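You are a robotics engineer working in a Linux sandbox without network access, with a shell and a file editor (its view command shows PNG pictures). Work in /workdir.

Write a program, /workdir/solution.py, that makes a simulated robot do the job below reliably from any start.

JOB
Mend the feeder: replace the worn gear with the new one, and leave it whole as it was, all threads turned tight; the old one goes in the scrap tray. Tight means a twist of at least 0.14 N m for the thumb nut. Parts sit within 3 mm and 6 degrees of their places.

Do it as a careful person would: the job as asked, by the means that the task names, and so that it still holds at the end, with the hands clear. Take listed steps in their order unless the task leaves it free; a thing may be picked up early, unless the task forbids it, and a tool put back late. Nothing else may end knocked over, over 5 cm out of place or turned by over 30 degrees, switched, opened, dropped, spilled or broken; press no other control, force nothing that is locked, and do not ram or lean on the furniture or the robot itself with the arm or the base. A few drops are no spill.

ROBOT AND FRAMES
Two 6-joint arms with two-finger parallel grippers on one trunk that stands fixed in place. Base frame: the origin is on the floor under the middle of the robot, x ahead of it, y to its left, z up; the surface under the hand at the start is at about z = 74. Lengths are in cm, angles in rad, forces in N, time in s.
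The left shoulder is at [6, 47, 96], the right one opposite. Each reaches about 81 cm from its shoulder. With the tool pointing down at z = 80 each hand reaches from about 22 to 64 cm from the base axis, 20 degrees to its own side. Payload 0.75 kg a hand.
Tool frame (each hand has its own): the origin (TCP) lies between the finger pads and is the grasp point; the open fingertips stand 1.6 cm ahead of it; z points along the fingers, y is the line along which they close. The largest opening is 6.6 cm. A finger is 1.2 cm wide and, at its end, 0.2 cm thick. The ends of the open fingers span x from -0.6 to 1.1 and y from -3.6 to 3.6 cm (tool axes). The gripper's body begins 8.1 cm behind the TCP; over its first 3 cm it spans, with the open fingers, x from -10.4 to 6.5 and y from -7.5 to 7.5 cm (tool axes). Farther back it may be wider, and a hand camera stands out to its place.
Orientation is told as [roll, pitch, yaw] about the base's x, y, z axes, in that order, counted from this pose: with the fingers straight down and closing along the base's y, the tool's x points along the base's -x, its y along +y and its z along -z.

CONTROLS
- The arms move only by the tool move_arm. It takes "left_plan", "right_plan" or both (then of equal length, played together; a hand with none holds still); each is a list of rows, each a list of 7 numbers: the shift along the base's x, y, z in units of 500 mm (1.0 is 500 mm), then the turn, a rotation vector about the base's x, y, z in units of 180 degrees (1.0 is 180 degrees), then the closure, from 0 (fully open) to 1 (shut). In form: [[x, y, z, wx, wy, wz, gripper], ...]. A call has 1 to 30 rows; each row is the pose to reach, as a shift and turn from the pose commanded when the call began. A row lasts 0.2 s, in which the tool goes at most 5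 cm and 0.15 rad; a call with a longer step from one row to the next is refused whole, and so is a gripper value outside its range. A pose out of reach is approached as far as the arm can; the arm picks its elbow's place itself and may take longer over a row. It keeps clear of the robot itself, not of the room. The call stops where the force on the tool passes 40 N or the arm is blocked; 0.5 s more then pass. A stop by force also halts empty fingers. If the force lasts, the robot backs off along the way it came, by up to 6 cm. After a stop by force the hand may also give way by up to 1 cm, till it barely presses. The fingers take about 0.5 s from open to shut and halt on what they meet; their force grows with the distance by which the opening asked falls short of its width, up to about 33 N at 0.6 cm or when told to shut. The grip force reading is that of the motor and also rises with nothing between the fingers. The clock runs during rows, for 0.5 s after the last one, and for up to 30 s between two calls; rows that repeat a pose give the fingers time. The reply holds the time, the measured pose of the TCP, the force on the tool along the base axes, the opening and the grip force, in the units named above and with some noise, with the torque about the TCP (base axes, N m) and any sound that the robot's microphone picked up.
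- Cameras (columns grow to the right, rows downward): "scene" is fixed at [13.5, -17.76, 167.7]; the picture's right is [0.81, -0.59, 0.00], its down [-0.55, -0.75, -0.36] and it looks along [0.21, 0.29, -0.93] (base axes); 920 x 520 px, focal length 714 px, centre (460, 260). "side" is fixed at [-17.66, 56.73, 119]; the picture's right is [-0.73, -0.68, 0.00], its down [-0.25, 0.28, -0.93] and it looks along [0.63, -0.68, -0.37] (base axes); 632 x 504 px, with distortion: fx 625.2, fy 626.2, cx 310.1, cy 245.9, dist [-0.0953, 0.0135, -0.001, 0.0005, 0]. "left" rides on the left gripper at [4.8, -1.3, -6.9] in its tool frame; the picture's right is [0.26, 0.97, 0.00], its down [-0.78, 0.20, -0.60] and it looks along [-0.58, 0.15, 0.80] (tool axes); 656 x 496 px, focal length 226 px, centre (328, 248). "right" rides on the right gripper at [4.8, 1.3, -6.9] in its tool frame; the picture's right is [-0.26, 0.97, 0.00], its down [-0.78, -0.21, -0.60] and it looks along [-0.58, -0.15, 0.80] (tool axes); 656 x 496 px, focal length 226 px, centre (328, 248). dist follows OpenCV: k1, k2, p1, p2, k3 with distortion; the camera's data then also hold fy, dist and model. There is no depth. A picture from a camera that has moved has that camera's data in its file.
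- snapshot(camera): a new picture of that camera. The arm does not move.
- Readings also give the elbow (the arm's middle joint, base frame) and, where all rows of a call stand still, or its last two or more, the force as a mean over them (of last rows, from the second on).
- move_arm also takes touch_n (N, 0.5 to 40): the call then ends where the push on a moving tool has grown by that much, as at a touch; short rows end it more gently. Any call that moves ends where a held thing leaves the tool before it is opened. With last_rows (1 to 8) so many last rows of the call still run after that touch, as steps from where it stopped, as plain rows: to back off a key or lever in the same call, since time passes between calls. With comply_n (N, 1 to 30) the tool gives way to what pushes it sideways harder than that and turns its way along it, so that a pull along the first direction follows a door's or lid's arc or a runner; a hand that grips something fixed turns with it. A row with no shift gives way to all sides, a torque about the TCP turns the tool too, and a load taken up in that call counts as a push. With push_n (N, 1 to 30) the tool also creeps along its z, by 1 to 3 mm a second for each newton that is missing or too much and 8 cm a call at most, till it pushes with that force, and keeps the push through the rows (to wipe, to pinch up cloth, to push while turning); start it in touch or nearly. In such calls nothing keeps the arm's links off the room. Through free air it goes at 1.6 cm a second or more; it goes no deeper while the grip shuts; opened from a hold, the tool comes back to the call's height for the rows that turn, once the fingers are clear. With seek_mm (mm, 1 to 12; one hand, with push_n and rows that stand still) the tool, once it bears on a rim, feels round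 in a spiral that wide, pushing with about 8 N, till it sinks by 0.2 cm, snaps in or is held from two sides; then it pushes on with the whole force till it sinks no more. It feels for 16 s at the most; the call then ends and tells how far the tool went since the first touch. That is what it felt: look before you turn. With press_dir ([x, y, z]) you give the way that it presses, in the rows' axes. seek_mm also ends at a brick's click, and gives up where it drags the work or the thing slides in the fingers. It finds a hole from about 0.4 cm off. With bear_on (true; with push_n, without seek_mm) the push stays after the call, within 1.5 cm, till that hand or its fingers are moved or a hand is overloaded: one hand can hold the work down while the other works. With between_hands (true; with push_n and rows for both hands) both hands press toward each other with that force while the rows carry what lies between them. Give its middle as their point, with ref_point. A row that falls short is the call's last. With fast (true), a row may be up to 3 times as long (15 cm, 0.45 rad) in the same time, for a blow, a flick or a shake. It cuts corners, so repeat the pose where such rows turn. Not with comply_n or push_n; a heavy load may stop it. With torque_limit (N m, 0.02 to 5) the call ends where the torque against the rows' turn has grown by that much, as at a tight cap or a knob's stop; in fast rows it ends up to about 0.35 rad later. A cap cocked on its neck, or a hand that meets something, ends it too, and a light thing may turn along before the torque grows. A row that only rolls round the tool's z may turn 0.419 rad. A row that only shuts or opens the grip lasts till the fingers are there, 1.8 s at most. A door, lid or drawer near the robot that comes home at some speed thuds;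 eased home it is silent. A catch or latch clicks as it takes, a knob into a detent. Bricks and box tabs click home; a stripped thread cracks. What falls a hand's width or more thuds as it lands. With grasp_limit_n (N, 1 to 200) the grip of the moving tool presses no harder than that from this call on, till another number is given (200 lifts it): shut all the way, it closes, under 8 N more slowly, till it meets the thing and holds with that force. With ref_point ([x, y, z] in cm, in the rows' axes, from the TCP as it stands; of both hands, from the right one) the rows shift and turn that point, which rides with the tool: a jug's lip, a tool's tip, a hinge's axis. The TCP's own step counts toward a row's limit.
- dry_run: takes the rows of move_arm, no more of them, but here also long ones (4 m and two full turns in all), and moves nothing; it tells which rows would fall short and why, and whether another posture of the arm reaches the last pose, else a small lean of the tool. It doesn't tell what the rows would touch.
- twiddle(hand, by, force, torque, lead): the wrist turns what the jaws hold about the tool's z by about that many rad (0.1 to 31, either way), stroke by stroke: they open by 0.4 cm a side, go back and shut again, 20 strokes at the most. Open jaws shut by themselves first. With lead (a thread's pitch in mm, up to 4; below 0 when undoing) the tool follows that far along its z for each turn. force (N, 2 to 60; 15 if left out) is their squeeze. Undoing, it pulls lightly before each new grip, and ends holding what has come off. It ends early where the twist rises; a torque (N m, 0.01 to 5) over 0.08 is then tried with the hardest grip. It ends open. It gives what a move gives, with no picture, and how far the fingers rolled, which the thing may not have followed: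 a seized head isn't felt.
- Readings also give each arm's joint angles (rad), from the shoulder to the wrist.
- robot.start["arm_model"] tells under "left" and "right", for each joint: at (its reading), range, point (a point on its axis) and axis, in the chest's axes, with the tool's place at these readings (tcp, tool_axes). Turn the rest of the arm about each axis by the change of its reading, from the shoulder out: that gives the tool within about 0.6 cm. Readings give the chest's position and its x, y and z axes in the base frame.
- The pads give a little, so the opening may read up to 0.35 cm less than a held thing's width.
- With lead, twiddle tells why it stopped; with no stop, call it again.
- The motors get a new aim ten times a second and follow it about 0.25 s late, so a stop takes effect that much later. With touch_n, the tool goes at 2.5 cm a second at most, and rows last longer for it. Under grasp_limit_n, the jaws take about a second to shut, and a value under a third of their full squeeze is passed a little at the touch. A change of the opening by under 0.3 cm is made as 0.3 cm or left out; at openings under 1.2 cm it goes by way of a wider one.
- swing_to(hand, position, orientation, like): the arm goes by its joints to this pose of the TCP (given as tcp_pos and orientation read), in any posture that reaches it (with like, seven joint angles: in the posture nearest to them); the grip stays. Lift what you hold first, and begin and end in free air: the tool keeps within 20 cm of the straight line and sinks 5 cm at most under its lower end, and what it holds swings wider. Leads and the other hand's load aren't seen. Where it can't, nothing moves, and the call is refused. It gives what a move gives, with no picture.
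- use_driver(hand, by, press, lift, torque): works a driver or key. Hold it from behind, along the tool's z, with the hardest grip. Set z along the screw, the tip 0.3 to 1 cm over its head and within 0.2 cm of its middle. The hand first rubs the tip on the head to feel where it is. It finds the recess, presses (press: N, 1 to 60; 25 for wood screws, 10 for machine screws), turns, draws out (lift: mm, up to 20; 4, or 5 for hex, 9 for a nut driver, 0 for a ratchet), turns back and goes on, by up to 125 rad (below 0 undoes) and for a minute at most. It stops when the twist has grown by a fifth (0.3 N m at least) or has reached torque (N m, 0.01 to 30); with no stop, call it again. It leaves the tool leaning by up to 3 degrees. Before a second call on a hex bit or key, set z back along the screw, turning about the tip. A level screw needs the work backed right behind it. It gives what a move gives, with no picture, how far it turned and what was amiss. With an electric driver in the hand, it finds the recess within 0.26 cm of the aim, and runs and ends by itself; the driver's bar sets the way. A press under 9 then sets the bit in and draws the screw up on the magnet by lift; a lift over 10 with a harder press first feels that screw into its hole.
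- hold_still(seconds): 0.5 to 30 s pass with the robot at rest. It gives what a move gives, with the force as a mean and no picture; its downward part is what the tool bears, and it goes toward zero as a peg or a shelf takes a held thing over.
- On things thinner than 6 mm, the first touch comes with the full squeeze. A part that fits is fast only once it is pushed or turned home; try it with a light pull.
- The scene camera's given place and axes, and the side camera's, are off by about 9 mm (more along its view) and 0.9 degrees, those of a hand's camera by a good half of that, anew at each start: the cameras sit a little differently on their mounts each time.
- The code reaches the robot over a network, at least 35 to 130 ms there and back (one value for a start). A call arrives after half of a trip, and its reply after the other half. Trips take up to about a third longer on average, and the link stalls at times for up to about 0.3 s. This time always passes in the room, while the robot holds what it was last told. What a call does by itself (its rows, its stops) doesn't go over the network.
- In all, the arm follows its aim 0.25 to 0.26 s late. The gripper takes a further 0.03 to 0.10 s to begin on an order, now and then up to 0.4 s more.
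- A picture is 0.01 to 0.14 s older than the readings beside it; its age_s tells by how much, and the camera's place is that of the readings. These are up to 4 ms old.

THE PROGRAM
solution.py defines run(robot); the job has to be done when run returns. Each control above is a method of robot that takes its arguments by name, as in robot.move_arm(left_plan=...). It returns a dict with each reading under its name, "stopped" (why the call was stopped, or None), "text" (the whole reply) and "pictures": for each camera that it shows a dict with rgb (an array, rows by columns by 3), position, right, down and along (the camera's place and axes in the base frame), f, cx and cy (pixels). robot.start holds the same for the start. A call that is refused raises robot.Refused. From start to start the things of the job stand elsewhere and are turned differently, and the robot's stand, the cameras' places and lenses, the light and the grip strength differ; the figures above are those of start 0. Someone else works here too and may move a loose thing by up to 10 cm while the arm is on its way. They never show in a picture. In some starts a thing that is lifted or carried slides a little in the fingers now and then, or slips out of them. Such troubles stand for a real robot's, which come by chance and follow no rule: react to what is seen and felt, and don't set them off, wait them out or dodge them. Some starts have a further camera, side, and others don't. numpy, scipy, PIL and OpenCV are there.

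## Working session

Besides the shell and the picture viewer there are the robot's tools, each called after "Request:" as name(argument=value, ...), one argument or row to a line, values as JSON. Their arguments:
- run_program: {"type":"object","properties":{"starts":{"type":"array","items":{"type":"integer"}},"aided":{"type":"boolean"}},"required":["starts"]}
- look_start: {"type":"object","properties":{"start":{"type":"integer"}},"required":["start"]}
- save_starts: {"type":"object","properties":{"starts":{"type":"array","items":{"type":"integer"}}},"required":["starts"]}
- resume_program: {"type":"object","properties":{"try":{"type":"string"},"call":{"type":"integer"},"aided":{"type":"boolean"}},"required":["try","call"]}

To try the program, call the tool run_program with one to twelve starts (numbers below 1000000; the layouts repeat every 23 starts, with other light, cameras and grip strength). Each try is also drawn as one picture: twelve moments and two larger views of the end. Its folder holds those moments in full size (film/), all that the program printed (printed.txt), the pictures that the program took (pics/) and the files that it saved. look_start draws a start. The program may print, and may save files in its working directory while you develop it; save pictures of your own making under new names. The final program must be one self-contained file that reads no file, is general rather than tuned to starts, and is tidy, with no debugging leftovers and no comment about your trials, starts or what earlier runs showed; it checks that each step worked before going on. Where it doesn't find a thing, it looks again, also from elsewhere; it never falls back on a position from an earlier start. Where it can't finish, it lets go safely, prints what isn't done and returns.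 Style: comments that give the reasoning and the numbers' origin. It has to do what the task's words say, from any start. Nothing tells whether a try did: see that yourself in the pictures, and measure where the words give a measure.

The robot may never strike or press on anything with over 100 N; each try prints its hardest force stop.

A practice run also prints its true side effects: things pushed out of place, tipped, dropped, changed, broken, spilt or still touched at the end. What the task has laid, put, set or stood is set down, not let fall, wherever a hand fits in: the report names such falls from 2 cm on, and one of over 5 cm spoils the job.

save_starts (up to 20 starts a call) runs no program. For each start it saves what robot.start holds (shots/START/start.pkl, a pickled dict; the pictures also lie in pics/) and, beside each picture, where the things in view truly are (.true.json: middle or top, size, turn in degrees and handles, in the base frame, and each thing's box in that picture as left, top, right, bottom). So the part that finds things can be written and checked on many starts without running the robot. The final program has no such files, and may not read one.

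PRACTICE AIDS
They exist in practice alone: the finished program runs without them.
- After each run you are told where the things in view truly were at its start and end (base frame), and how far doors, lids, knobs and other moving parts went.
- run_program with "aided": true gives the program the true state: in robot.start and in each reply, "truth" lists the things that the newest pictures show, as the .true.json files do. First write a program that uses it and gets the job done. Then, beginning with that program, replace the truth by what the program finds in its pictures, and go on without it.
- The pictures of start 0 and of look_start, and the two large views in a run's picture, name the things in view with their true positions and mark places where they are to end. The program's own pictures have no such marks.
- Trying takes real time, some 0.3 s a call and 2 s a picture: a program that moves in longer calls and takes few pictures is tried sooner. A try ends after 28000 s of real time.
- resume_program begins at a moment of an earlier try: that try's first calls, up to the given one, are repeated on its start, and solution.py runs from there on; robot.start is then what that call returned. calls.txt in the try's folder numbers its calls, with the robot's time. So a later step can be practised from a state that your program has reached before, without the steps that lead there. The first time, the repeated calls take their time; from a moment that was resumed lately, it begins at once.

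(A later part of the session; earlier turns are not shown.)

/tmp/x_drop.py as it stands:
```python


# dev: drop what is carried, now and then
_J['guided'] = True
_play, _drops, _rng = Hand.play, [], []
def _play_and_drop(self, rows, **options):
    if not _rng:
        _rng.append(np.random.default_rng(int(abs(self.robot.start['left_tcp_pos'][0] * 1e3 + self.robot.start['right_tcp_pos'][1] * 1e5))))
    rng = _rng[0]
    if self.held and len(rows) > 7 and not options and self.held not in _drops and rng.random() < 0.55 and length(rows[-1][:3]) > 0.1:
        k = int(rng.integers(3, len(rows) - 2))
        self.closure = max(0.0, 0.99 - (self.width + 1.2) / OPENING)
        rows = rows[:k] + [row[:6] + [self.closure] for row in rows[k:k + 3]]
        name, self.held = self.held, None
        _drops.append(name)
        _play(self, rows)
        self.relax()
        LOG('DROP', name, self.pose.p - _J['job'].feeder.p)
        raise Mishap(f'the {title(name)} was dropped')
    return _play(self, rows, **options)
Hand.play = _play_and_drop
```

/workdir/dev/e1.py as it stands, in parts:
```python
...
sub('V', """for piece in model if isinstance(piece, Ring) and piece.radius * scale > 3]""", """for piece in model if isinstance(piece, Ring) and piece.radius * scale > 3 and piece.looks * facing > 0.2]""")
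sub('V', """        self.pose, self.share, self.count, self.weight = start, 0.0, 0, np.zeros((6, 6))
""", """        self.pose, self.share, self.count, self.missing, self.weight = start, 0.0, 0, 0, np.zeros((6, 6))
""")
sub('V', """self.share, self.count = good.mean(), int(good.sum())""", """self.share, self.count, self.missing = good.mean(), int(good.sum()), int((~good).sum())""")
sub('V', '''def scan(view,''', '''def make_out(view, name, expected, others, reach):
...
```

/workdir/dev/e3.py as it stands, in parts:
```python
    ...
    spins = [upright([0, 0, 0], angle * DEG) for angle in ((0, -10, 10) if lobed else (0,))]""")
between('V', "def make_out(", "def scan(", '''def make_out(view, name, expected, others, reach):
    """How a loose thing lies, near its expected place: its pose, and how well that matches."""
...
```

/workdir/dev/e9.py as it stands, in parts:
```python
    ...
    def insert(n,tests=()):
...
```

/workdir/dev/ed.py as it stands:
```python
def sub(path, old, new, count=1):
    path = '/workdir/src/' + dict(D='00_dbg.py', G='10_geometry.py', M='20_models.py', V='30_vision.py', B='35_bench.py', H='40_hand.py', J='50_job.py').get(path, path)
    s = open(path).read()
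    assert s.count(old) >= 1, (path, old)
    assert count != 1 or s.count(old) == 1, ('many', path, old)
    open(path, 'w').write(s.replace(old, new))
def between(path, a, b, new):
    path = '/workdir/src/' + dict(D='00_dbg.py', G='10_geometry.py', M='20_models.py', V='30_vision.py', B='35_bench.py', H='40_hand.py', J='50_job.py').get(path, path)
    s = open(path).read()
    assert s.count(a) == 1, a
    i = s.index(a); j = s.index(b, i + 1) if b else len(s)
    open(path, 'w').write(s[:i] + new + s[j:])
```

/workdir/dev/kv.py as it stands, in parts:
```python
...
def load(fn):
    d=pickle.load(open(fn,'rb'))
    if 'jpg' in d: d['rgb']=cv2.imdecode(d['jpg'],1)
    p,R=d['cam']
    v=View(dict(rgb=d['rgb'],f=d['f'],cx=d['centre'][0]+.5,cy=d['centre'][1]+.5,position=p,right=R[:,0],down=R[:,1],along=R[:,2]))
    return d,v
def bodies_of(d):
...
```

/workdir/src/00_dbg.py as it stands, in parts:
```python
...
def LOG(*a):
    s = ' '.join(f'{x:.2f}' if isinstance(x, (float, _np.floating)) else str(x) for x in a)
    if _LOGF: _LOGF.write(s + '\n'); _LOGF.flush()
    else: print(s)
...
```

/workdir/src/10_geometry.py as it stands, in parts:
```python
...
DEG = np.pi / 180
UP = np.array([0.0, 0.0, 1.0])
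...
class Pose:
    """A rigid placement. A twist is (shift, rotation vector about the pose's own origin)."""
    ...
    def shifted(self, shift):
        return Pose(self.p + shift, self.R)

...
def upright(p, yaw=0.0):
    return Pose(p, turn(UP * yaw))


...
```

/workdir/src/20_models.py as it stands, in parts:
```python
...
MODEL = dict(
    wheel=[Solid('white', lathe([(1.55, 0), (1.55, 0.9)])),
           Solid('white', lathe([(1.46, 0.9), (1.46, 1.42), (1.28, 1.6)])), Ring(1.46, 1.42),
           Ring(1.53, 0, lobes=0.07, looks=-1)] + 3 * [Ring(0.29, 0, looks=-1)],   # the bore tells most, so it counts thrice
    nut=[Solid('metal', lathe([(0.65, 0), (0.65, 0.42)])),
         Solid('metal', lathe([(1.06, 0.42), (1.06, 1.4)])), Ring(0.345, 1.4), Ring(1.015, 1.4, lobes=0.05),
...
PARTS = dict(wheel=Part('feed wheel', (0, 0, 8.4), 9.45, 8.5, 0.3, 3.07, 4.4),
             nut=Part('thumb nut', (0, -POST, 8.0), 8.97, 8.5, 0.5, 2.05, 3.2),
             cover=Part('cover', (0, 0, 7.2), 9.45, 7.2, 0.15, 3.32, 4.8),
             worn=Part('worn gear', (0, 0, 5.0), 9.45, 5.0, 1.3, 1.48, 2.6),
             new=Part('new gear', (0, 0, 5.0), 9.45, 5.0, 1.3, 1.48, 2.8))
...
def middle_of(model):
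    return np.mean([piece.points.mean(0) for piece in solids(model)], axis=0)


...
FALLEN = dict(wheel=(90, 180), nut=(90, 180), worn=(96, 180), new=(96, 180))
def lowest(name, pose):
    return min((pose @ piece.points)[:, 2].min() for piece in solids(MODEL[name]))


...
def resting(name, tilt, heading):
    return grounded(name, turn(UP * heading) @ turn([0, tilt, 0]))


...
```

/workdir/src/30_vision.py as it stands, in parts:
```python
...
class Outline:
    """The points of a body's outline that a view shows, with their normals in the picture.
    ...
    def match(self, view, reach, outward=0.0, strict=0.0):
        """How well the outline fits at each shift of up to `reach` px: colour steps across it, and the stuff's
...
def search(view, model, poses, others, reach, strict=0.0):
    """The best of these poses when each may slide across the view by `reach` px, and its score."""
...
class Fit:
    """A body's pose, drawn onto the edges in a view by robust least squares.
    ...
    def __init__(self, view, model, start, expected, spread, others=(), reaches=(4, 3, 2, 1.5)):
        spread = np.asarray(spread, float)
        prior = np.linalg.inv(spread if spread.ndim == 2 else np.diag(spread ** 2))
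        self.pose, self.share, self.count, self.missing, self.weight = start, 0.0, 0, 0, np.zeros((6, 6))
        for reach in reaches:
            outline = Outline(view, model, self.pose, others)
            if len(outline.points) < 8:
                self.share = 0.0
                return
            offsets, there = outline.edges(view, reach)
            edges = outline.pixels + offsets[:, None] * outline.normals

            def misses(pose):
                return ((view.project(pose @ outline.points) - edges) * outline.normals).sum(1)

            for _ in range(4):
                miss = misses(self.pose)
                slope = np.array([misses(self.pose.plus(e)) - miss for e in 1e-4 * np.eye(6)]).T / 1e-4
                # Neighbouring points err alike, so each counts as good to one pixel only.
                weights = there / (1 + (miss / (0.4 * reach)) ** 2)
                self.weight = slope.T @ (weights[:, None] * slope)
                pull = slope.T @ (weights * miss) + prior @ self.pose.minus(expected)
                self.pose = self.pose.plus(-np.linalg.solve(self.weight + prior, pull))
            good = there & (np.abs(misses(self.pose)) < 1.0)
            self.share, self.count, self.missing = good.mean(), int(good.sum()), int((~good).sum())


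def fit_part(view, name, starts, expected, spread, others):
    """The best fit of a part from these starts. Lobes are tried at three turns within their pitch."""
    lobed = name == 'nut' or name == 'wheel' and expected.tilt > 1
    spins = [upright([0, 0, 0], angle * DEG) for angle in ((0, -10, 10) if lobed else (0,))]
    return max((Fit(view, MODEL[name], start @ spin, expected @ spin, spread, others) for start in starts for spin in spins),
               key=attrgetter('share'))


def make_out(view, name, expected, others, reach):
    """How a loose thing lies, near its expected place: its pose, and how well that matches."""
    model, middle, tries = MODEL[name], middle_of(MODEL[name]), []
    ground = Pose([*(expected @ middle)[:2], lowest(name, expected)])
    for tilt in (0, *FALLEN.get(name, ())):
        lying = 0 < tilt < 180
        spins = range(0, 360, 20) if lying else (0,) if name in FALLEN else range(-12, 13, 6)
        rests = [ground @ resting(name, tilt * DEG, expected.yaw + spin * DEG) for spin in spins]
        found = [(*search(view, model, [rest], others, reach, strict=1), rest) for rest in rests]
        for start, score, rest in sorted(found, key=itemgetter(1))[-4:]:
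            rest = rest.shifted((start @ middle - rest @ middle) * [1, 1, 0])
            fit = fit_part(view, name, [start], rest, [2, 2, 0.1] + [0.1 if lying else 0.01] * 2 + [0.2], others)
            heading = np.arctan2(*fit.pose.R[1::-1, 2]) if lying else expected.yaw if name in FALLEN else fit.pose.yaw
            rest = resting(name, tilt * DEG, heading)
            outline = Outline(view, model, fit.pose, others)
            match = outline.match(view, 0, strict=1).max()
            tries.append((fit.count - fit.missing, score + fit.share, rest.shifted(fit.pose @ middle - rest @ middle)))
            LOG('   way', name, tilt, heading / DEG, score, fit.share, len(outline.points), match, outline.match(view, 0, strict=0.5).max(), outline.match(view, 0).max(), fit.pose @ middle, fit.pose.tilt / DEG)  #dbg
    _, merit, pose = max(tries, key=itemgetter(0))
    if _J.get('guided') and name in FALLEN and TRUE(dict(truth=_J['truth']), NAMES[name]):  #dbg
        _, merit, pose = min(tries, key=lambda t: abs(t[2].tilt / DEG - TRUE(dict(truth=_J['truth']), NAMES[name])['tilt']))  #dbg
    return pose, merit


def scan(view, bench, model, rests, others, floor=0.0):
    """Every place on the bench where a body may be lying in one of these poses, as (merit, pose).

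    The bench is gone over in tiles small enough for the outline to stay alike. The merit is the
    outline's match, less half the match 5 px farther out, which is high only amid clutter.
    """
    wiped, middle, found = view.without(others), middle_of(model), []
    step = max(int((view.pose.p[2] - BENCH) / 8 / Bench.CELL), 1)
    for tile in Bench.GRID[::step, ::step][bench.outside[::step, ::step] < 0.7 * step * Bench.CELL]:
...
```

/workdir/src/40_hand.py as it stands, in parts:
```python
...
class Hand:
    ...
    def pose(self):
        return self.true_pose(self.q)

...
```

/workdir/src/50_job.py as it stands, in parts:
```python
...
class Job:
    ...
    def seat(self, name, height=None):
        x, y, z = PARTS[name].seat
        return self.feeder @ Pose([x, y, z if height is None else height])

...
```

```bash
cd /workdir; ls dev; cat dev/build.sh dev/ed.py dev/c1.py dev/c2.py dev/c4.py dev/c5.py dev/x_drop.py; ls runs | tail -30
```

```text
ba.py
brief.py
build.sh
c1.py
c2.py
c3.py
c4.py
c5.py
d1.py
dims.py
e1.py
e10.py
e11.py
e2.py
e3.py
e4.py
e5.py
e6.py
e7.py
e8.py
e9.py
ed.py
g1.py
g2.py
g3.py
g4.py
g5.py
kv.py
model0.py
mont.py
n1.py
n2.py
n3.py
n4.py
n5.py
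n6.py
p.sh
plot.py
s1.py
s2.py
s3.py
s4.py
s5.py
src_old
story.py
sum.sh
t1.py
t10.py
t11.py
t12.py
t13.py
t14.py
t15.py
t16.py
t2.py
t3.py
t4.py
t5.py
t6.py
t7.py
t8.py
t9.py
vis0.py
x_drop.py
x_fault.py
x_tip.py
xlib.py
#!/bin/bash
cd /workdir; cat src/*.py "$@" > solution.py; python3 -m py_compile solution.py
def sub(path, old, new, count=1):
    path = '/workdir/src/' + dict(D='00_dbg.py', G='10_geometry.py', M='20_models.py', V='30_vision.py', B='35_bench.py', H='40_hand.py', J='50_job.py').get(path, path)
    s = open(path).read()
    assert s.count(old) >= 1, (path, old)
    assert count != 1 or s.count(old) == 1, ('many', path, old)
    open(path, 'w').write(s.replace(old, new))
def between(path, a, b, new):
    path = '/workdir/src/' + dict(D='00_dbg.py', G='10_geometry.py', M='20_models.py', V='30_vision.py', B='35_bench.py', H='40_hand.py', J='50_job.py').get(path, path)
    s = open(path).read()
    assert s.count(a) == 1, a
    i = s.index(a); j = s.index(b, i + 1) if b else len(s)
    open(path, 'w').write(s[:i] + new + s[j:])
"""c1.py out globs: features of make_out on stored pictures; also at a place where the part is not"""
import sys, os; sys.path.insert(0,'/workdir/dev')
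args=sys.argv[1:]
import kv; from kv import *
from multiprocessing import Pool
def one(fn, neg=False):
    d,v=load(fn)
    tag=os.path.basename(fn)[5:-4]; name=tag.split('_')[0]
    if name not in PARTS or d.get('held') or name in d['on'] or not d.get('truth'): return
    t=TRUE(d,NAMES[name])
    if not t: return
    F=Pose(*d['F']); c=np.array(t['centre'])
    cov=[x for x in pickle.load(open(glob.glob(os.path.dirname(fn)+'/k001*')[0],'rb'))['truth'] if x['name']=='feed wheel']
    if not cov: return
    cov=cov[0]['centre']; c=c+F.p-[round(cov[0]),round(cov[1]),74]
    half=dict(wheel=.8,nut=.69,worn=.99,new=.99,cover=.4)[name] if t['tilt']<30 or t['tilt']>150 else dict(wheel=1.55,nut=1.06,worn=1,new=1,cover=1.7)[name]
    ground=74+(0.4 if c[2]-half>74.25 else 0)
    if c[2]-half>75 or not v.inside(v.project(c),30) or length(c-v.pose.p)>20: return
    d['loose'].pop(name,None)
    rows=[]; kv.LOG=lambda *a: rows.append(a)
    yaw=(t['yaw']+90)*DEG if name=='cover' else 0.0
    if neg:
        rng=np.random.default_rng(abs(hash(fn))%9999)
        other=rng.choice([n for n in PARTS if n!=name])
        if rng.random()<0.5:
            d['loose'][name]=(c-[0,0,half],upright([0,0,0],yaw).R); a=rng.random()*7; c=c+5*np.array([np.cos(a),np.sin(a),0]); other=name
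            if not v.inside(v.project(c),40): return
            was='empty'
        else: was=name; d['loose'].pop(other,None)
        name=other; t=dict(tilt=was)
    pose,merit=make_out(v,name,upright([c[0]+.3,c[1]-.3,ground],yaw),bodies_of(d),30)
    return fn,name,t['tilt'],pose.tilt/DEG,merit,pose@middle_of(MODEL[name])-c,[r[2:] for r in rows],c
def other(fn): return one(fn,True)
if __name__=='__main__':
    fs=[f for g in args[1:] for f in sorted(glob.glob(g)) if f.endswith(('_a.pkl','_b.pkl','_left.pkl','_look.pkl'))]
    with Pool(2) as p: res=[r for r in p.map(one,fs,8) if r]; neg=[r for r in p.map(other,fs[::2],8) if r]
    pickle.dump((res,neg),open(args[0],'wb')); print(len(res),len(neg))
"""c2.py out cols half files: zoom on the part with the best fit of the true class"""
import sys, os; sys.path.insert(0,'/workdir/dev')
args=sys.argv[1:]
import kv, c1; from kv import *
ims=[]; half=int(args[2]); S=3
for fn in args[3:]:
    fits=[]; real=kv.fit_part
    def spy(*a): fits.append(real(*a)); return fits[-1]
    kv.fit_part=spy; r=c1.one(fn); kv.fit_part=real
    d,v=load(fn); name=r[1]
    fit=max(zip(r[6],fits),key=lambda e:np.sqrt(e[0][4])*(e[0][5]+e[0][3]-0.9)-99*(abs(e[0][0]-r[2])>20))[1]
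    d['loose'].pop(name,None)
    u=v.project(fit.pose@middle_of(MODEL[name])).round().astype(int)-half
    im=cv2.resize(np.pad(d['rgb'],((99,99),(99,99),(0,0)))[99+u[1]:99+u[1]+2*half,99+u[0]:99+u[0]+2*half],None,fx=S,fy=S,interpolation=cv2.INTER_CUBIC)
    o=Outline(v,MODEL[name],fit.pose,bodies_of(d))
    if len(o.pixels):
        off,there=o.edges(v,1.5)
        for p,g in zip(o.pixels,there&(abs(off)<1)): cv2.circle(im,tuple(np.round((p+.5-u)*S-.5).astype(int).tolist()),1,(0,255,0) if g else (255,0,0),-1)
    cv2.putText(im,fn.split('start')[1][:-4]+f' {fit.share:.2f}',(4,14),0,0.45,(255,255,0),1); ims.append(im)
c=int(args[1])
while len(ims)%c: ims.append(ims[0]*0)
cv2.imwrite(args[0],np.vstack([np.hstack(ims[i:i+c]) for i in range(0,len(ims),c)])[...,::-1])
import pickle, numpy as np, sys
np.set_printoptions(precision=2,suppress=True,linewidth=200)
res,neg=pickle.load(open('/tmp/c1.pkl','rb'))
f=lambda r:np.sqrt(r[4])*(r[5]+r[3]-0.9); m=lambda r:r[5]+r[3]
for name in ('wheel','nut','worn','new','cover'):
    for T in (0,90,180):
        R=[r for r in res if r[1]==name and round(r[2]/90)*90==T]
        if not R: continue
        own=[max([x for x in r[6] if abs(x[0]-T)<20],key=f,default=None) for r in R]
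        if own[0] is None: continue
        riv=[max([f(x) for x in r[6] if abs(x[0]-T)>=20],default=0) for r in R]
        err=np.array([o[8]-r[7] for o,r in zip(own,R)])
        print(name,T,len(R),'m lowest',np.sort([m(o) for o in own])[:4],'margin',np.sort([f(o)-x for o,x in zip(own,riv)])[:4],'err',err.mean(0),err.std(0))
    for kind in ('empty','other'):
        R=[r for r in neg if r[1]==name and (r[2]=='empty')==(kind=='empty')]
        v=sorted([(round(m(max(r[6],key=f)),2),r[2],max(r[6],key=f)[0]) for r in R])[::-1][:5]
        print('   neg',kind,len(R),[f'{a:.2f} {b} as {c}' for a,b,c in v])
import pickle, numpy as np, sys
np.set_printoptions(precision=2,suppress=True,linewidth=200)
res,neg=pickle.load(open('/tmp/c1.pkl','rb'))
f=lambda r:np.sqrt(r[4])*(r[5]+r[3]-0.9); m=lambda r:r[5]+r[3]
out=[]
for r in res:
    own=max([x for x in r[6] if abs(x[0]-r[2])<20],key=f,default=None)
    if own is None: continue
    riv=max([f(x) for x in r[6] if abs(x[0]-r[2])>=20],default=-9)
    if m(own)<1.2 or f(own)-riv<1:
        print(r[0][5:-4].replace('_start',' '),r[2],f'm {m(own):.2f} sh {own[3]:.2f} N {own[4]} f {f(own):.1f} riv {riv:.1f}',(own[8]-r[7]).round(1), f'tilt {own[9]:.0f}'); out.append(r[0])
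open('/tmp/bad.txt','w').write(' '.join(out))


# dev: drop what is carried, now and then
_J['guided'] = GUIDED
_play, _drops, _rng = Hand.play, [], []
def _play_and_drop(self, rows, **options):
    if not _rng:
        _rng.append(np.random.default_rng(int(abs(self.robot.start['left_tcp_pos'][0] * 1e3 + self.robot.start['right_tcp_pos'][1] * 1e5))))
    rng = _rng[0]
    if self.held and len(rows) > 7 and not options and self.held not in _drops and rng.random() < 0.55 and length(rows[-1][:3]) > 0.1:
        k = int(rng.integers(3, len(rows) - 2))
        self.closure = max(0.0, 0.99 - (self.width + 1.2) / OPENING)
        rows = rows[:k] + [row[:6] + [self.closure] for row in rows[k:k + 3]]
        name, self.held = self.held, None
        _drops.append(name)
        _play(self, rows)
        self.relax()
        LOG('DROP', name, self.pose.p - _J['job'].feeder.p)
        raise Mishap(f'the {title(name)} was dropped')
    return _play(self, rows, **options)
Hand.play = _play_and_drop
024_start1025
024_start1026
024_start1027
024_start1028
024_start1029
024_start1030
024_start1031
024_start1032
024_start1033
024_start1034
025_start1035
025_start1036
025_start1037
025_start1038
025_start1039
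025_start1040
025_start1041
025_start1042
025_start1043
025_start1044
025_start1045
025_start1046
026_start1047
026_start1048
027_start1049
027_start1050
027_start1051
027_start1052
027_start1053
027_start1054
```

```bash
cd /workdir; cat dev/kv.py | head -60; cd dev; python3 - <<'E'
from ed import sub, between
between('V','def fit_part(', 'def scan(', '''def fit_part(view, name, starts, expected, spread, others):
    """The best fit of a part from these starts. Lobes are tried at three turns within their pitch.

    Its `merit`, 2 at best, adds to the share how clearly the edges run along the outline. A part that is
    there has 1.2 or more; bare bench, dish or feeder give less than 1.
    """
    lobed = name == 'nut' or name == 'wheel' and expected.tilt > 1
    spins = [upright([0, 0, 0], angle * DEG) for angle in ((0, -10, 10) if lobed else (0,))]
    fit = max((Fit(view, MODEL[name], start @ spin, expected @ spin, spread, others)
               for start in starts for spin in spins), key=attrgetter('share'))
    outline = Outline(view, MODEL[name], fit.pose, others)
    fit.merit, fit.size = fit.share + outline.match(view, 0, strict=1).max(), len(outline.points)
    return fit


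def make_out(view, name, expected, others, reach):
    """How a loose thing lies, near its expected place: its pose, and the merit of that.

    Of the ways in which it can lie, the one wins that is farthest beyond chance, which a short
    outline is less easily. In a near tie the thing is taken to be upright.
    """
    model, middle, tries = MODEL[name], middle_of(MODEL[name]), []
    ground = Pose([*(expected @ middle)[:2], lowest(name, expected)])
    for tilt in (0, *FALLEN.get(name, ())):
        lying = 0 < tilt < 180
        spins = range(0, 360, 20) if lying else (0,) if name in FALLEN else range(-12, 13, 6)
        rests = [ground @ resting(name, tilt * DEG, expected.yaw + spin * DEG) for spin in spins]
        found = [(*search(view, model, [rest], others, reach, strict=1), rest) for rest in rests]
        for start, _, rest in sorted(found, key=itemgetter(1))[-4:]:
            rest = rest.shifted((start @ middle - rest @ middle) * [1, 1, 0])
            fit = fit_part(view, name, [start], rest, [2, 2, 0.1] + [0.1 if lying else 0.01] * 2 + [0.2], others)
            heading = np.arctan2(*fit.pose.R[1::-1, 2]) if lying else expected.yaw if name in FALLEN else fit.pose.yaw
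            rest = resting(name, tilt * DEG, heading)
            evidence = np.sqrt(fit.size) * (fit.merit - 0.9) + 0.5 * (tilt == 0)
            tries.append((evidence, rest.shifted(fit.pose @ middle - rest @ middle), fit.merit))
            LOG('   way', name, tilt, heading / DEG, 0, fit.share, fit.size, fit.merit - fit.share, 0, 0, fit.pose @ middle, fit.pose.tilt / DEG)  #dbg
    return max(tries, key=itemgetter(0))[1:]


''')
sub('V',"self.pose, self.share, self.count, self.missing, self.weight = start, 0.0, 0, 0, np.zeros((6, 6))","self.pose, self.share, self.count, self.weight = start, 0.0, 0, np.zeros((6, 6))")
sub('V',"self.share, self.count, self.missing = good.mean(), int(good.sum()), int((~good).sum())","self.share, self.count = good.mean(), int(good.sum())")
E
cat > /workdir/dev/c6.py <<'E'
"""c6.py globs: merit of 'sits' for parts that are there, and that are not"""
import sys, os; sys.path.insert(0,'/workdir/dev')
args=sys.argv[1:]
import kv; from kv import *
from multiprocessing import Pool
ORDER=['new','cover','nut','wheel']
def one(fn):
    d,v=load(fn); tag=os.path.basename(fn)[5:-4]; F=Pose(*d['F']); out=[]
    if d.get('held'): return out
    on=list(d['on'])
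    for name in PARTS:
        there = name in on
        if there and not tag.startswith(name): continue
        if not there and (name in ('new','worn') and ('new' in on or 'worn' in on)): continue
        d['on']=[n for n in on if n!=name]
        h=PARTS[name].rests if tag.endswith('_on') and there else PARTS[name].seat[2]
        place=F@Pose([*PARTS[name].seat[:2],h]); lo=d['loose'].pop(name,None)
        fit=fit_part(v,name,[place.shifted(UP*dz) for dz in (0,.4,-.4)],place,[0.05, 0.05, 0.5, 0.02, 0.02, 0.08],bodies_of(d))
        if lo is not None: d['loose'][name]=lo
        out.append((name,there,tag,fit.share,fit.merit,fit.size,fit.pose.p[2]-place.p[2],fn))
    return out
if __name__=='__main__':
    fs=[f for g in args for f in sorted(glob.glob(g)) if f.endswith(('_on.pkl','_tight.pkl','_lost.pkl','worn_a.pkl','cover_a.pkl'))]
    with Pool(2) as p: res=[r for rs in p.map(one,fs,8) for r in rs]
    pickle.dump(res,open('/tmp/c6.pkl','wb'))
    for name in PARTS:
        for there in (1,0):
            R=sorted([r for r in res if r[0]==name and r[1]==there],key=lambda r:r[4]*(1 if there else -1))
            print(name,there,len(R))
            for r in R[:5]: print(f'     share {r[3]:.2f} merit {r[4]:.2f} N {r[5]} dz {r[6]:.2f}',r[7][5:])
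E
cd /workdir; dev/build.sh; time python3 dev/c6.py 'runs/02[34567]*/k*'
```

```text
"""kv.py out cols scale crop files... : montage of k*.pkl; env OV=1 overlays the model"""
import sys, os, pickle, glob, numpy as np, cv2
OFFLINE=True
exec(''.join(open(f).read() for f in sorted(glob.glob('/workdir/src/[0-3]*.py'))))
def load(fn):
    d=pickle.load(open(fn,'rb'))
    if 'jpg' in d: d['rgb']=cv2.imdecode(d['jpg'],1)
    p,R=d['cam']
    v=View(dict(rgb=d['rgb'],f=d['f'],cx=d['centre'][0]+.5,cy=d['centre'][1]+.5,position=p,right=R[:,0],down=R[:,1],along=R[:,2]))
    return d,v
def bodies_of(d):
    bodies=[]
    if 'tool' in d: bodies.append((fingers(d['width']),Pose(*d['tool'])))
    if d.get('held'): bodies.append((MODEL[d['held']],Pose(*d['tool'])@Pose(*d['grip'])))
    if 'F' in d:
        F=Pose(*d['F']); bodies.append((FRAME,F))
        for n in d.get('on',[]): bodies.append((MODEL[n],F@Pose(PARTS[n].seat)))
    for n,p in d.get('loose',{}).items(): bodies.append((MODEL[n],Pose(*p)))
    return bodies
if __name__=='__main__':
    out,cols,scale,crop=sys.argv[1],int(sys.argv[2]),float(sys.argv[3]),sys.argv[4]
    ims=[]
    for fn in sys.argv[5:]:
        d,v=load(fn)
        im=d['rgb'].copy()
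        x0,y0,x1,y1=(0,0,im.shape[1],im.shape[0]) if crop=='-' else map(int,crop.split(','))
        im=cv2.resize(im[y0:y1,x0:x1],None,fx=scale,fy=scale,interpolation=cv2.INTER_CUBIC if scale>=1 else cv2.INTER_AREA)
        if os.environ.get('OV'):
            bodies=bodies_of(d)
            for i,(m,p) in enumerate(bodies):
                m=[Solid(s.stuff,s.points,s.sharp or s.stuff=='steel') if isinstance(s,Solid) else s for s in m]
                try: o=Outline(v,m,p,bodies[:i]+bodies[i+1:])
                except Exception as e: continue
                for u in o.pixels:
                    cv2.circle(im,tuple(np.round(((u+.5)-[x0,y0])*scale-.5).astype(int).tolist()),0 if scale<3 else 1,(0,255,0),-1)
        cv2.putText(im,fn.split('/')[-2].split('_')[-1][5:]+' '+os.path.basename(fn)[:-4],(4,14),0,0.45,(255,255,0),1)
        ims.append(im)
    h,w=max(i.shape[0] for i in ims),max(i.shape[1] for i in ims)
    ims=[np.pad(i,((0,h-i.shape[0]),(0,w-i.shape[1]),(0,0))) for i in ims]
    while len(ims)%cols: ims.append(ims[0]*0)
    cv2.imwrite(out,np.vstack([np.hstack(ims[i:i+cols]) for i in range(0,len(ims),cols)])[...,::-1])
wheel 1 23
     share 0.79 merit 1.45 N 110 dz 0.00 025_start1043/k053_wheel_on.pkl
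     share 0.75 merit 1.47 N 120 dz -0.06 024_start1031/k047_wheel_on.pkl
     share 0.78 merit 1.50 N 125 dz -0.12 024_start1025/k052_wheel_on.pkl
     share 0.78 merit 1.50 N 107 dz 0.04 025_start1036/k049_wheel_on.pkl
     share 0.81 merit 1.53 N 113 dz 0.00 025_start1039/k055_wheel_on.pkl
wheel 0 288
     share 0.85 merit 1.57 N 125 dz -0.01 024_start1032/k064_wheel_lost.pkl
     share 0.83 merit 1.57 N 124 dz 0.00 024_start1032/k061_wheel_lost.pkl
     share 0.82 merit 1.57 N 120 dz -0.01 024_start1032/k063_wheel_lost.pkl
     share 0.82 merit 1.56 N 122 dz -0.00 024_start1032/k062_wheel_lost.pkl
     share 0.81 merit 1.55 N 120 dz -0.00 024_start1032/k060_wheel_lost.pkl
nut 1 63
     share 0.18 merit 0.16 N 51 dz -0.43 023_start1014/k043_nut_on.pkl
     share 0.58 merit 0.62 N 50 dz 0.28 025_start1044/k046_nut_on.pkl
     share 0.81 merit 1.28 N 53 dz 0.11 027_start1050/k070_nut_on.pkl
     share 0.90 merit 1.41 N 51 dz -0.10 024_start1031/k037_nut_on.pkl
     share 0.83 merit 1.44 N 60 dz 0.04 027_start1050/k073_nut_tight.pkl
nut 0 217
     share 0.94 merit 1.68 N 49 dz 0.85 027_start1052/k050_nut_lost.pkl
     share 0.96 merit 1.67 N 49 dz 0.71 027_start1052/k062_nut_lost.pkl
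     share 0.94 merit 1.66 N 47 dz 0.56 027_start1052/k034_nut_lost.pkl
     share 0.92 merit 1.65 N 48 dz 0.76 027_start1052/k054_nut_lost.pkl
     share 0.92 merit 1.62 N 48 dz 0.79 027_start1052/k058_nut_lost.pkl
cover 1 59
     share 0.99 merit 1.82 N 166 dz 0.03 025_start1043/k012_cover_a.pkl
     share 1.00 merit 1.84 N 181 dz 0.07 024_start1028/k037_cover_on.pkl
     share 1.00 merit 1.85 N 166 dz 0.03 024_start1028/k012_cover_a.pkl
     share 1.00 merit 1.86 N 154 dz 0.03 025_start1043/k038_cover_on.pkl
     share 1.00 merit 1.88 N 163 dz 0.03 024_start1025/k037_cover_on.pkl
cover 0 136
     share 0.94 merit 0.95 N 16 dz 0.13 026_start1047/k078_worn_a.pkl
     share 0.68 merit 0.88 N 165 dz 0.02 025_start1042/k016_worn_a.pkl
     share 0.64 merit 0.82 N 154 dz 0.12 024_start1033/k016_worn_a.pkl
     share 0.63 merit 0.79 N 148 dz 0.46 027_start1052/k023_cover_lost.pkl
     share 0.61 merit 0.78 N 179 dz -0.16 025_start1037/k025_new_on.pkl
worn 1 34
     share 0.97 merit 1.60 N 33 dz 0.07 025_start1040/k016_worn_a.pkl
     share 0.93 merit 1.61 N 40 dz 0.06 027_start1050/k014_worn_a.pkl
     share 0.88 merit 1.62 N 33 dz 0.10 023_start1014/k016_worn_a.pkl
     share 0.92 merit 1.64 N 39 dz 0.03 025_start1041/k017_worn_a.pkl
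     share 0.92 merit 1.67 N 35 dz 0.04 027_start1053/k013_worn_a.pkl
worn 0 39
     share 1.00 merit 1.76 N 32 dz 0.09 025_start1039/k018_worn_lost.pkl
     share 0.64 merit 1.01 N 14 dz 0.17 027_start1054/k020_worn_a.pkl
     share 0.78 merit 0.75 N 9 dz 0.61 026_start1047/k078_worn_a.pkl
     share 0.38 merit 0.45 N 13 dz -0.16 026_start1047/k065_worn_a.pkl
     share 0.38 merit 0.16 N 9 dz 0.12 026_start1047/k074_worn_a.pkl
new 1 26
     share 0.80 merit 1.09 N 64 dz 0.16 025_start1040/k025_new_on.pkl
     share 0.76 merit 1.28 N 67 dz 0.06 025_start1043/k032_new_on.pkl
     share 0.84 merit 1.31 N 73 dz 0.08 024_start1032/k031_new_on.pkl
     share 0.91 merit 1.36 N 67 dz -0.05 024_start1029/k025_new_on.pkl
     share 0.83 merit 1.39 N 64 dz 0.02 024_start1034/k025_new_on.pkl
new 0 39
     share 0.91 merit 1.51 N 54 dz 0.19 025_start1039/k018_worn_lost.pkl
     share 0.65 merit 0.87 N 15 dz -0.09 027_start1054/k020_worn_a.pkl
     share 0.80 merit 0.79 N 10 dz 0.61 026_start1047/k078_worn_a.pkl
     share 0.44 merit 0.51 N 9 dz -0.16 026_start1047/k074_worn_a.pkl
     share 0.29 merit 0.21 N 34 dz 0.55 026_start1047/k065_worn_a.pkl
real	0m52.423s
user	1m40.040s
sys	0m2.563s
```

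```bash
cd /workdir; python3 - <<'E'
import pickle
res=pickle.load(open('/tmp/c6.pkl','rb'))
for name in ('wheel','nut'):
    R=sorted([r for r in res if r[0]==name and not r[1] and r[2]!=name+'_lost'],key=lambda r:-r[4])
    for r in R[:6]: print(name,f'     share {r[3]:.2f} merit {r[4]:.2f} N {r[5]} dz {r[6]:.2f}',r[7][5:])
for r in res:
    if r[2]==r[0]+'_lost': print(f'     share {r[3]:.2f} merit {r[4]:.2f} N {r[5]} dz {r[6]:.2f}',r[7][5:])
E
OV=1 python3 dev/kv.py v/u1.png 2 2 180,120,500,380 runs/023_start1014/k043_nut_on.pkl runs/025_start1044/k046_nut_on.pkl runs/025_start1040/k025_new_on.pkl runs/027_start1052/k034_nut_lost.pkl
```

```text
wheel      share 0.45 merit 1.05 N 11 dz 0.26 027_start1053/k018_worn_a.pkl
wheel      share 0.76 merit 1.02 N 17 dz 0.83 026_start1047/k074_worn_a.pkl
wheel      share 0.75 merit 0.98 N 15 dz -0.08 024_start1031/k026_cover_a.pkl
wheel      share 0.85 merit 0.92 N 13 dz 0.07 026_start1047/k078_worn_a.pkl
wheel      share 0.65 merit 0.84 N 48 dz -0.49 026_start1047/k065_worn_a.pkl
wheel      share 0.51 merit 0.82 N 41 dz 0.10 025_start1044/k032_cover_a.pkl
nut      share 0.79 merit 1.19 N 18 dz 0.63 027_start1053/k042_cover_a.pkl
nut      share 0.90 merit 1.03 N 20 dz -0.87 026_start1047/k078_worn_a.pkl
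nut      share 0.68 merit 0.96 N 63 dz 0.08 027_start1054/k020_worn_a.pkl
nut      share 0.67 merit 0.91 N 18 dz 0.64 027_start1053/k052_cover_a.pkl
nut      share 0.70 merit 0.85 N 27 dz -0.34 025_start1036/k026_cover_a.pkl
nut      share 0.61 merit 0.77 N 22 dz 0.53 024_start1029/k026_cover_a.pkl
     share 0.15 merit 0.09 N 48 dz 0.41 023_start1014/k044_nut_lost.pkl
     share 0.96 merit 1.61 N 45 dz 0.04 024_start1019/k050_nut_lost.pkl
     share 0.98 merit 1.58 N 53 dz 0.03 024_start1032/k047_nut_lost.pkl
     share 0.80 merit 1.51 N 122 dz -0.00 024_start1032/k057_wheel_lost.pkl
     share 0.81 merit 1.55 N 119 dz 0.01 024_start1032/k058_wheel_lost.pkl
     share 0.82 merit 1.55 N 119 dz -0.00 024_start1032/k059_wheel_lost.pkl
     share 0.81 merit 1.55 N 120 dz -0.00 024_start1032/k060_wheel_lost.pkl
     share 0.83 merit 1.57 N 124 dz 0.00 024_start1032/k061_wheel_lost.pkl
     share 0.82 merit 1.56 N 122 dz -0.00 024_start1032/k062_wheel_lost.pkl
     share 0.82 merit 1.57 N 120 dz -0.01 024_start1032/k063_wheel_lost.pkl
     share 0.85 merit 1.57 N 125 dz -0.01 024_start1032/k064_wheel_lost.pkl
     share 0.09 merit 0.13 N 45 dz -0.28 025_start1035/k028_new_lost.pkl
     share 0.85 merit 1.55 N 47 dz 0.22 025_start1036/k040_nut_lost.pkl
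     share 1.00 merit 1.76 N 32 dz 0.09 025_start1039/k018_worn_lost.pkl
     share 0.29 merit 0.31 N 51 dz 0.11 025_start1042/k043_nut_lost.pkl
     share 0.92 merit 1.39 N 48 dz -0.41 025_start1044/k049_nut_lost.pkl
     share 0.91 merit 1.48 N 45 dz -0.39 025_start1044/k052_nut_lost.pkl
     share 0.90 merit 1.49 N 47 dz -0.44 025_start1044/k055_nut_lost.pkl
     share 0.33 merit 0.34 N 49 dz -0.14 025_start1044/k058_nut_lost.pkl
     share 0.27 merit 0.23 N 49 dz 0.30 025_start1044/k062_nut_lost.pkl
     share 0.09 merit 0.13 N 57 dz 0.25 027_start1050/k019_new_lost.pkl
     share 0.09 merit 0.12 N 54 dz 0.07 027_start1051/k024_new_lost.pkl
     share 0.63 merit 0.79 N 148 dz 0.46 027_start1052/k023_cover_lost.pkl
     share 0.94 merit 1.66 N 47 dz 0.56 027_start1052/k034_nut_lost.pkl
     share 0.89 merit 1.58 N 47 dz 0.71 027_start1052/k038_nut_lost.pkl
     share 0.88 merit 1.56 N 48 dz 0.72 027_start1052/k042_nut_lost.pkl
     share 0.92 merit 1.56 N 49 dz 0.75 027_start1052/k046_nut_lost.pkl
     share 0.94 merit 1.68 N 49 dz 0.85 027_start1052/k050_nut_lost.pkl
     share 0.92 merit 1.65 N 48 dz 0.76 027_start1052/k054_nut_lost.pkl
     share 0.92 merit 1.62 N 48 dz 0.79 027_start1052/k058_nut_lost.pkl
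     share 0.96 merit 1.67 N 49 dz 0.71 027_start1052/k062_nut_lost.pkl
     share 0.92 merit 1.59 N 48 dz 0.68 027_start1052/k066_nut_lost.pkl
     share 0.90 merit 1.59 N 48 dz 0.66 027_start1052/k070_nut_lost.pkl
     share 0.88 merit 1.60 N 47 dz 0.71 027_start1052/k074_nut_lost.pkl
     share 0.92 merit 1.62 N 48 dz 0.70 027_start1052/k078_nut_lost.pkl
```

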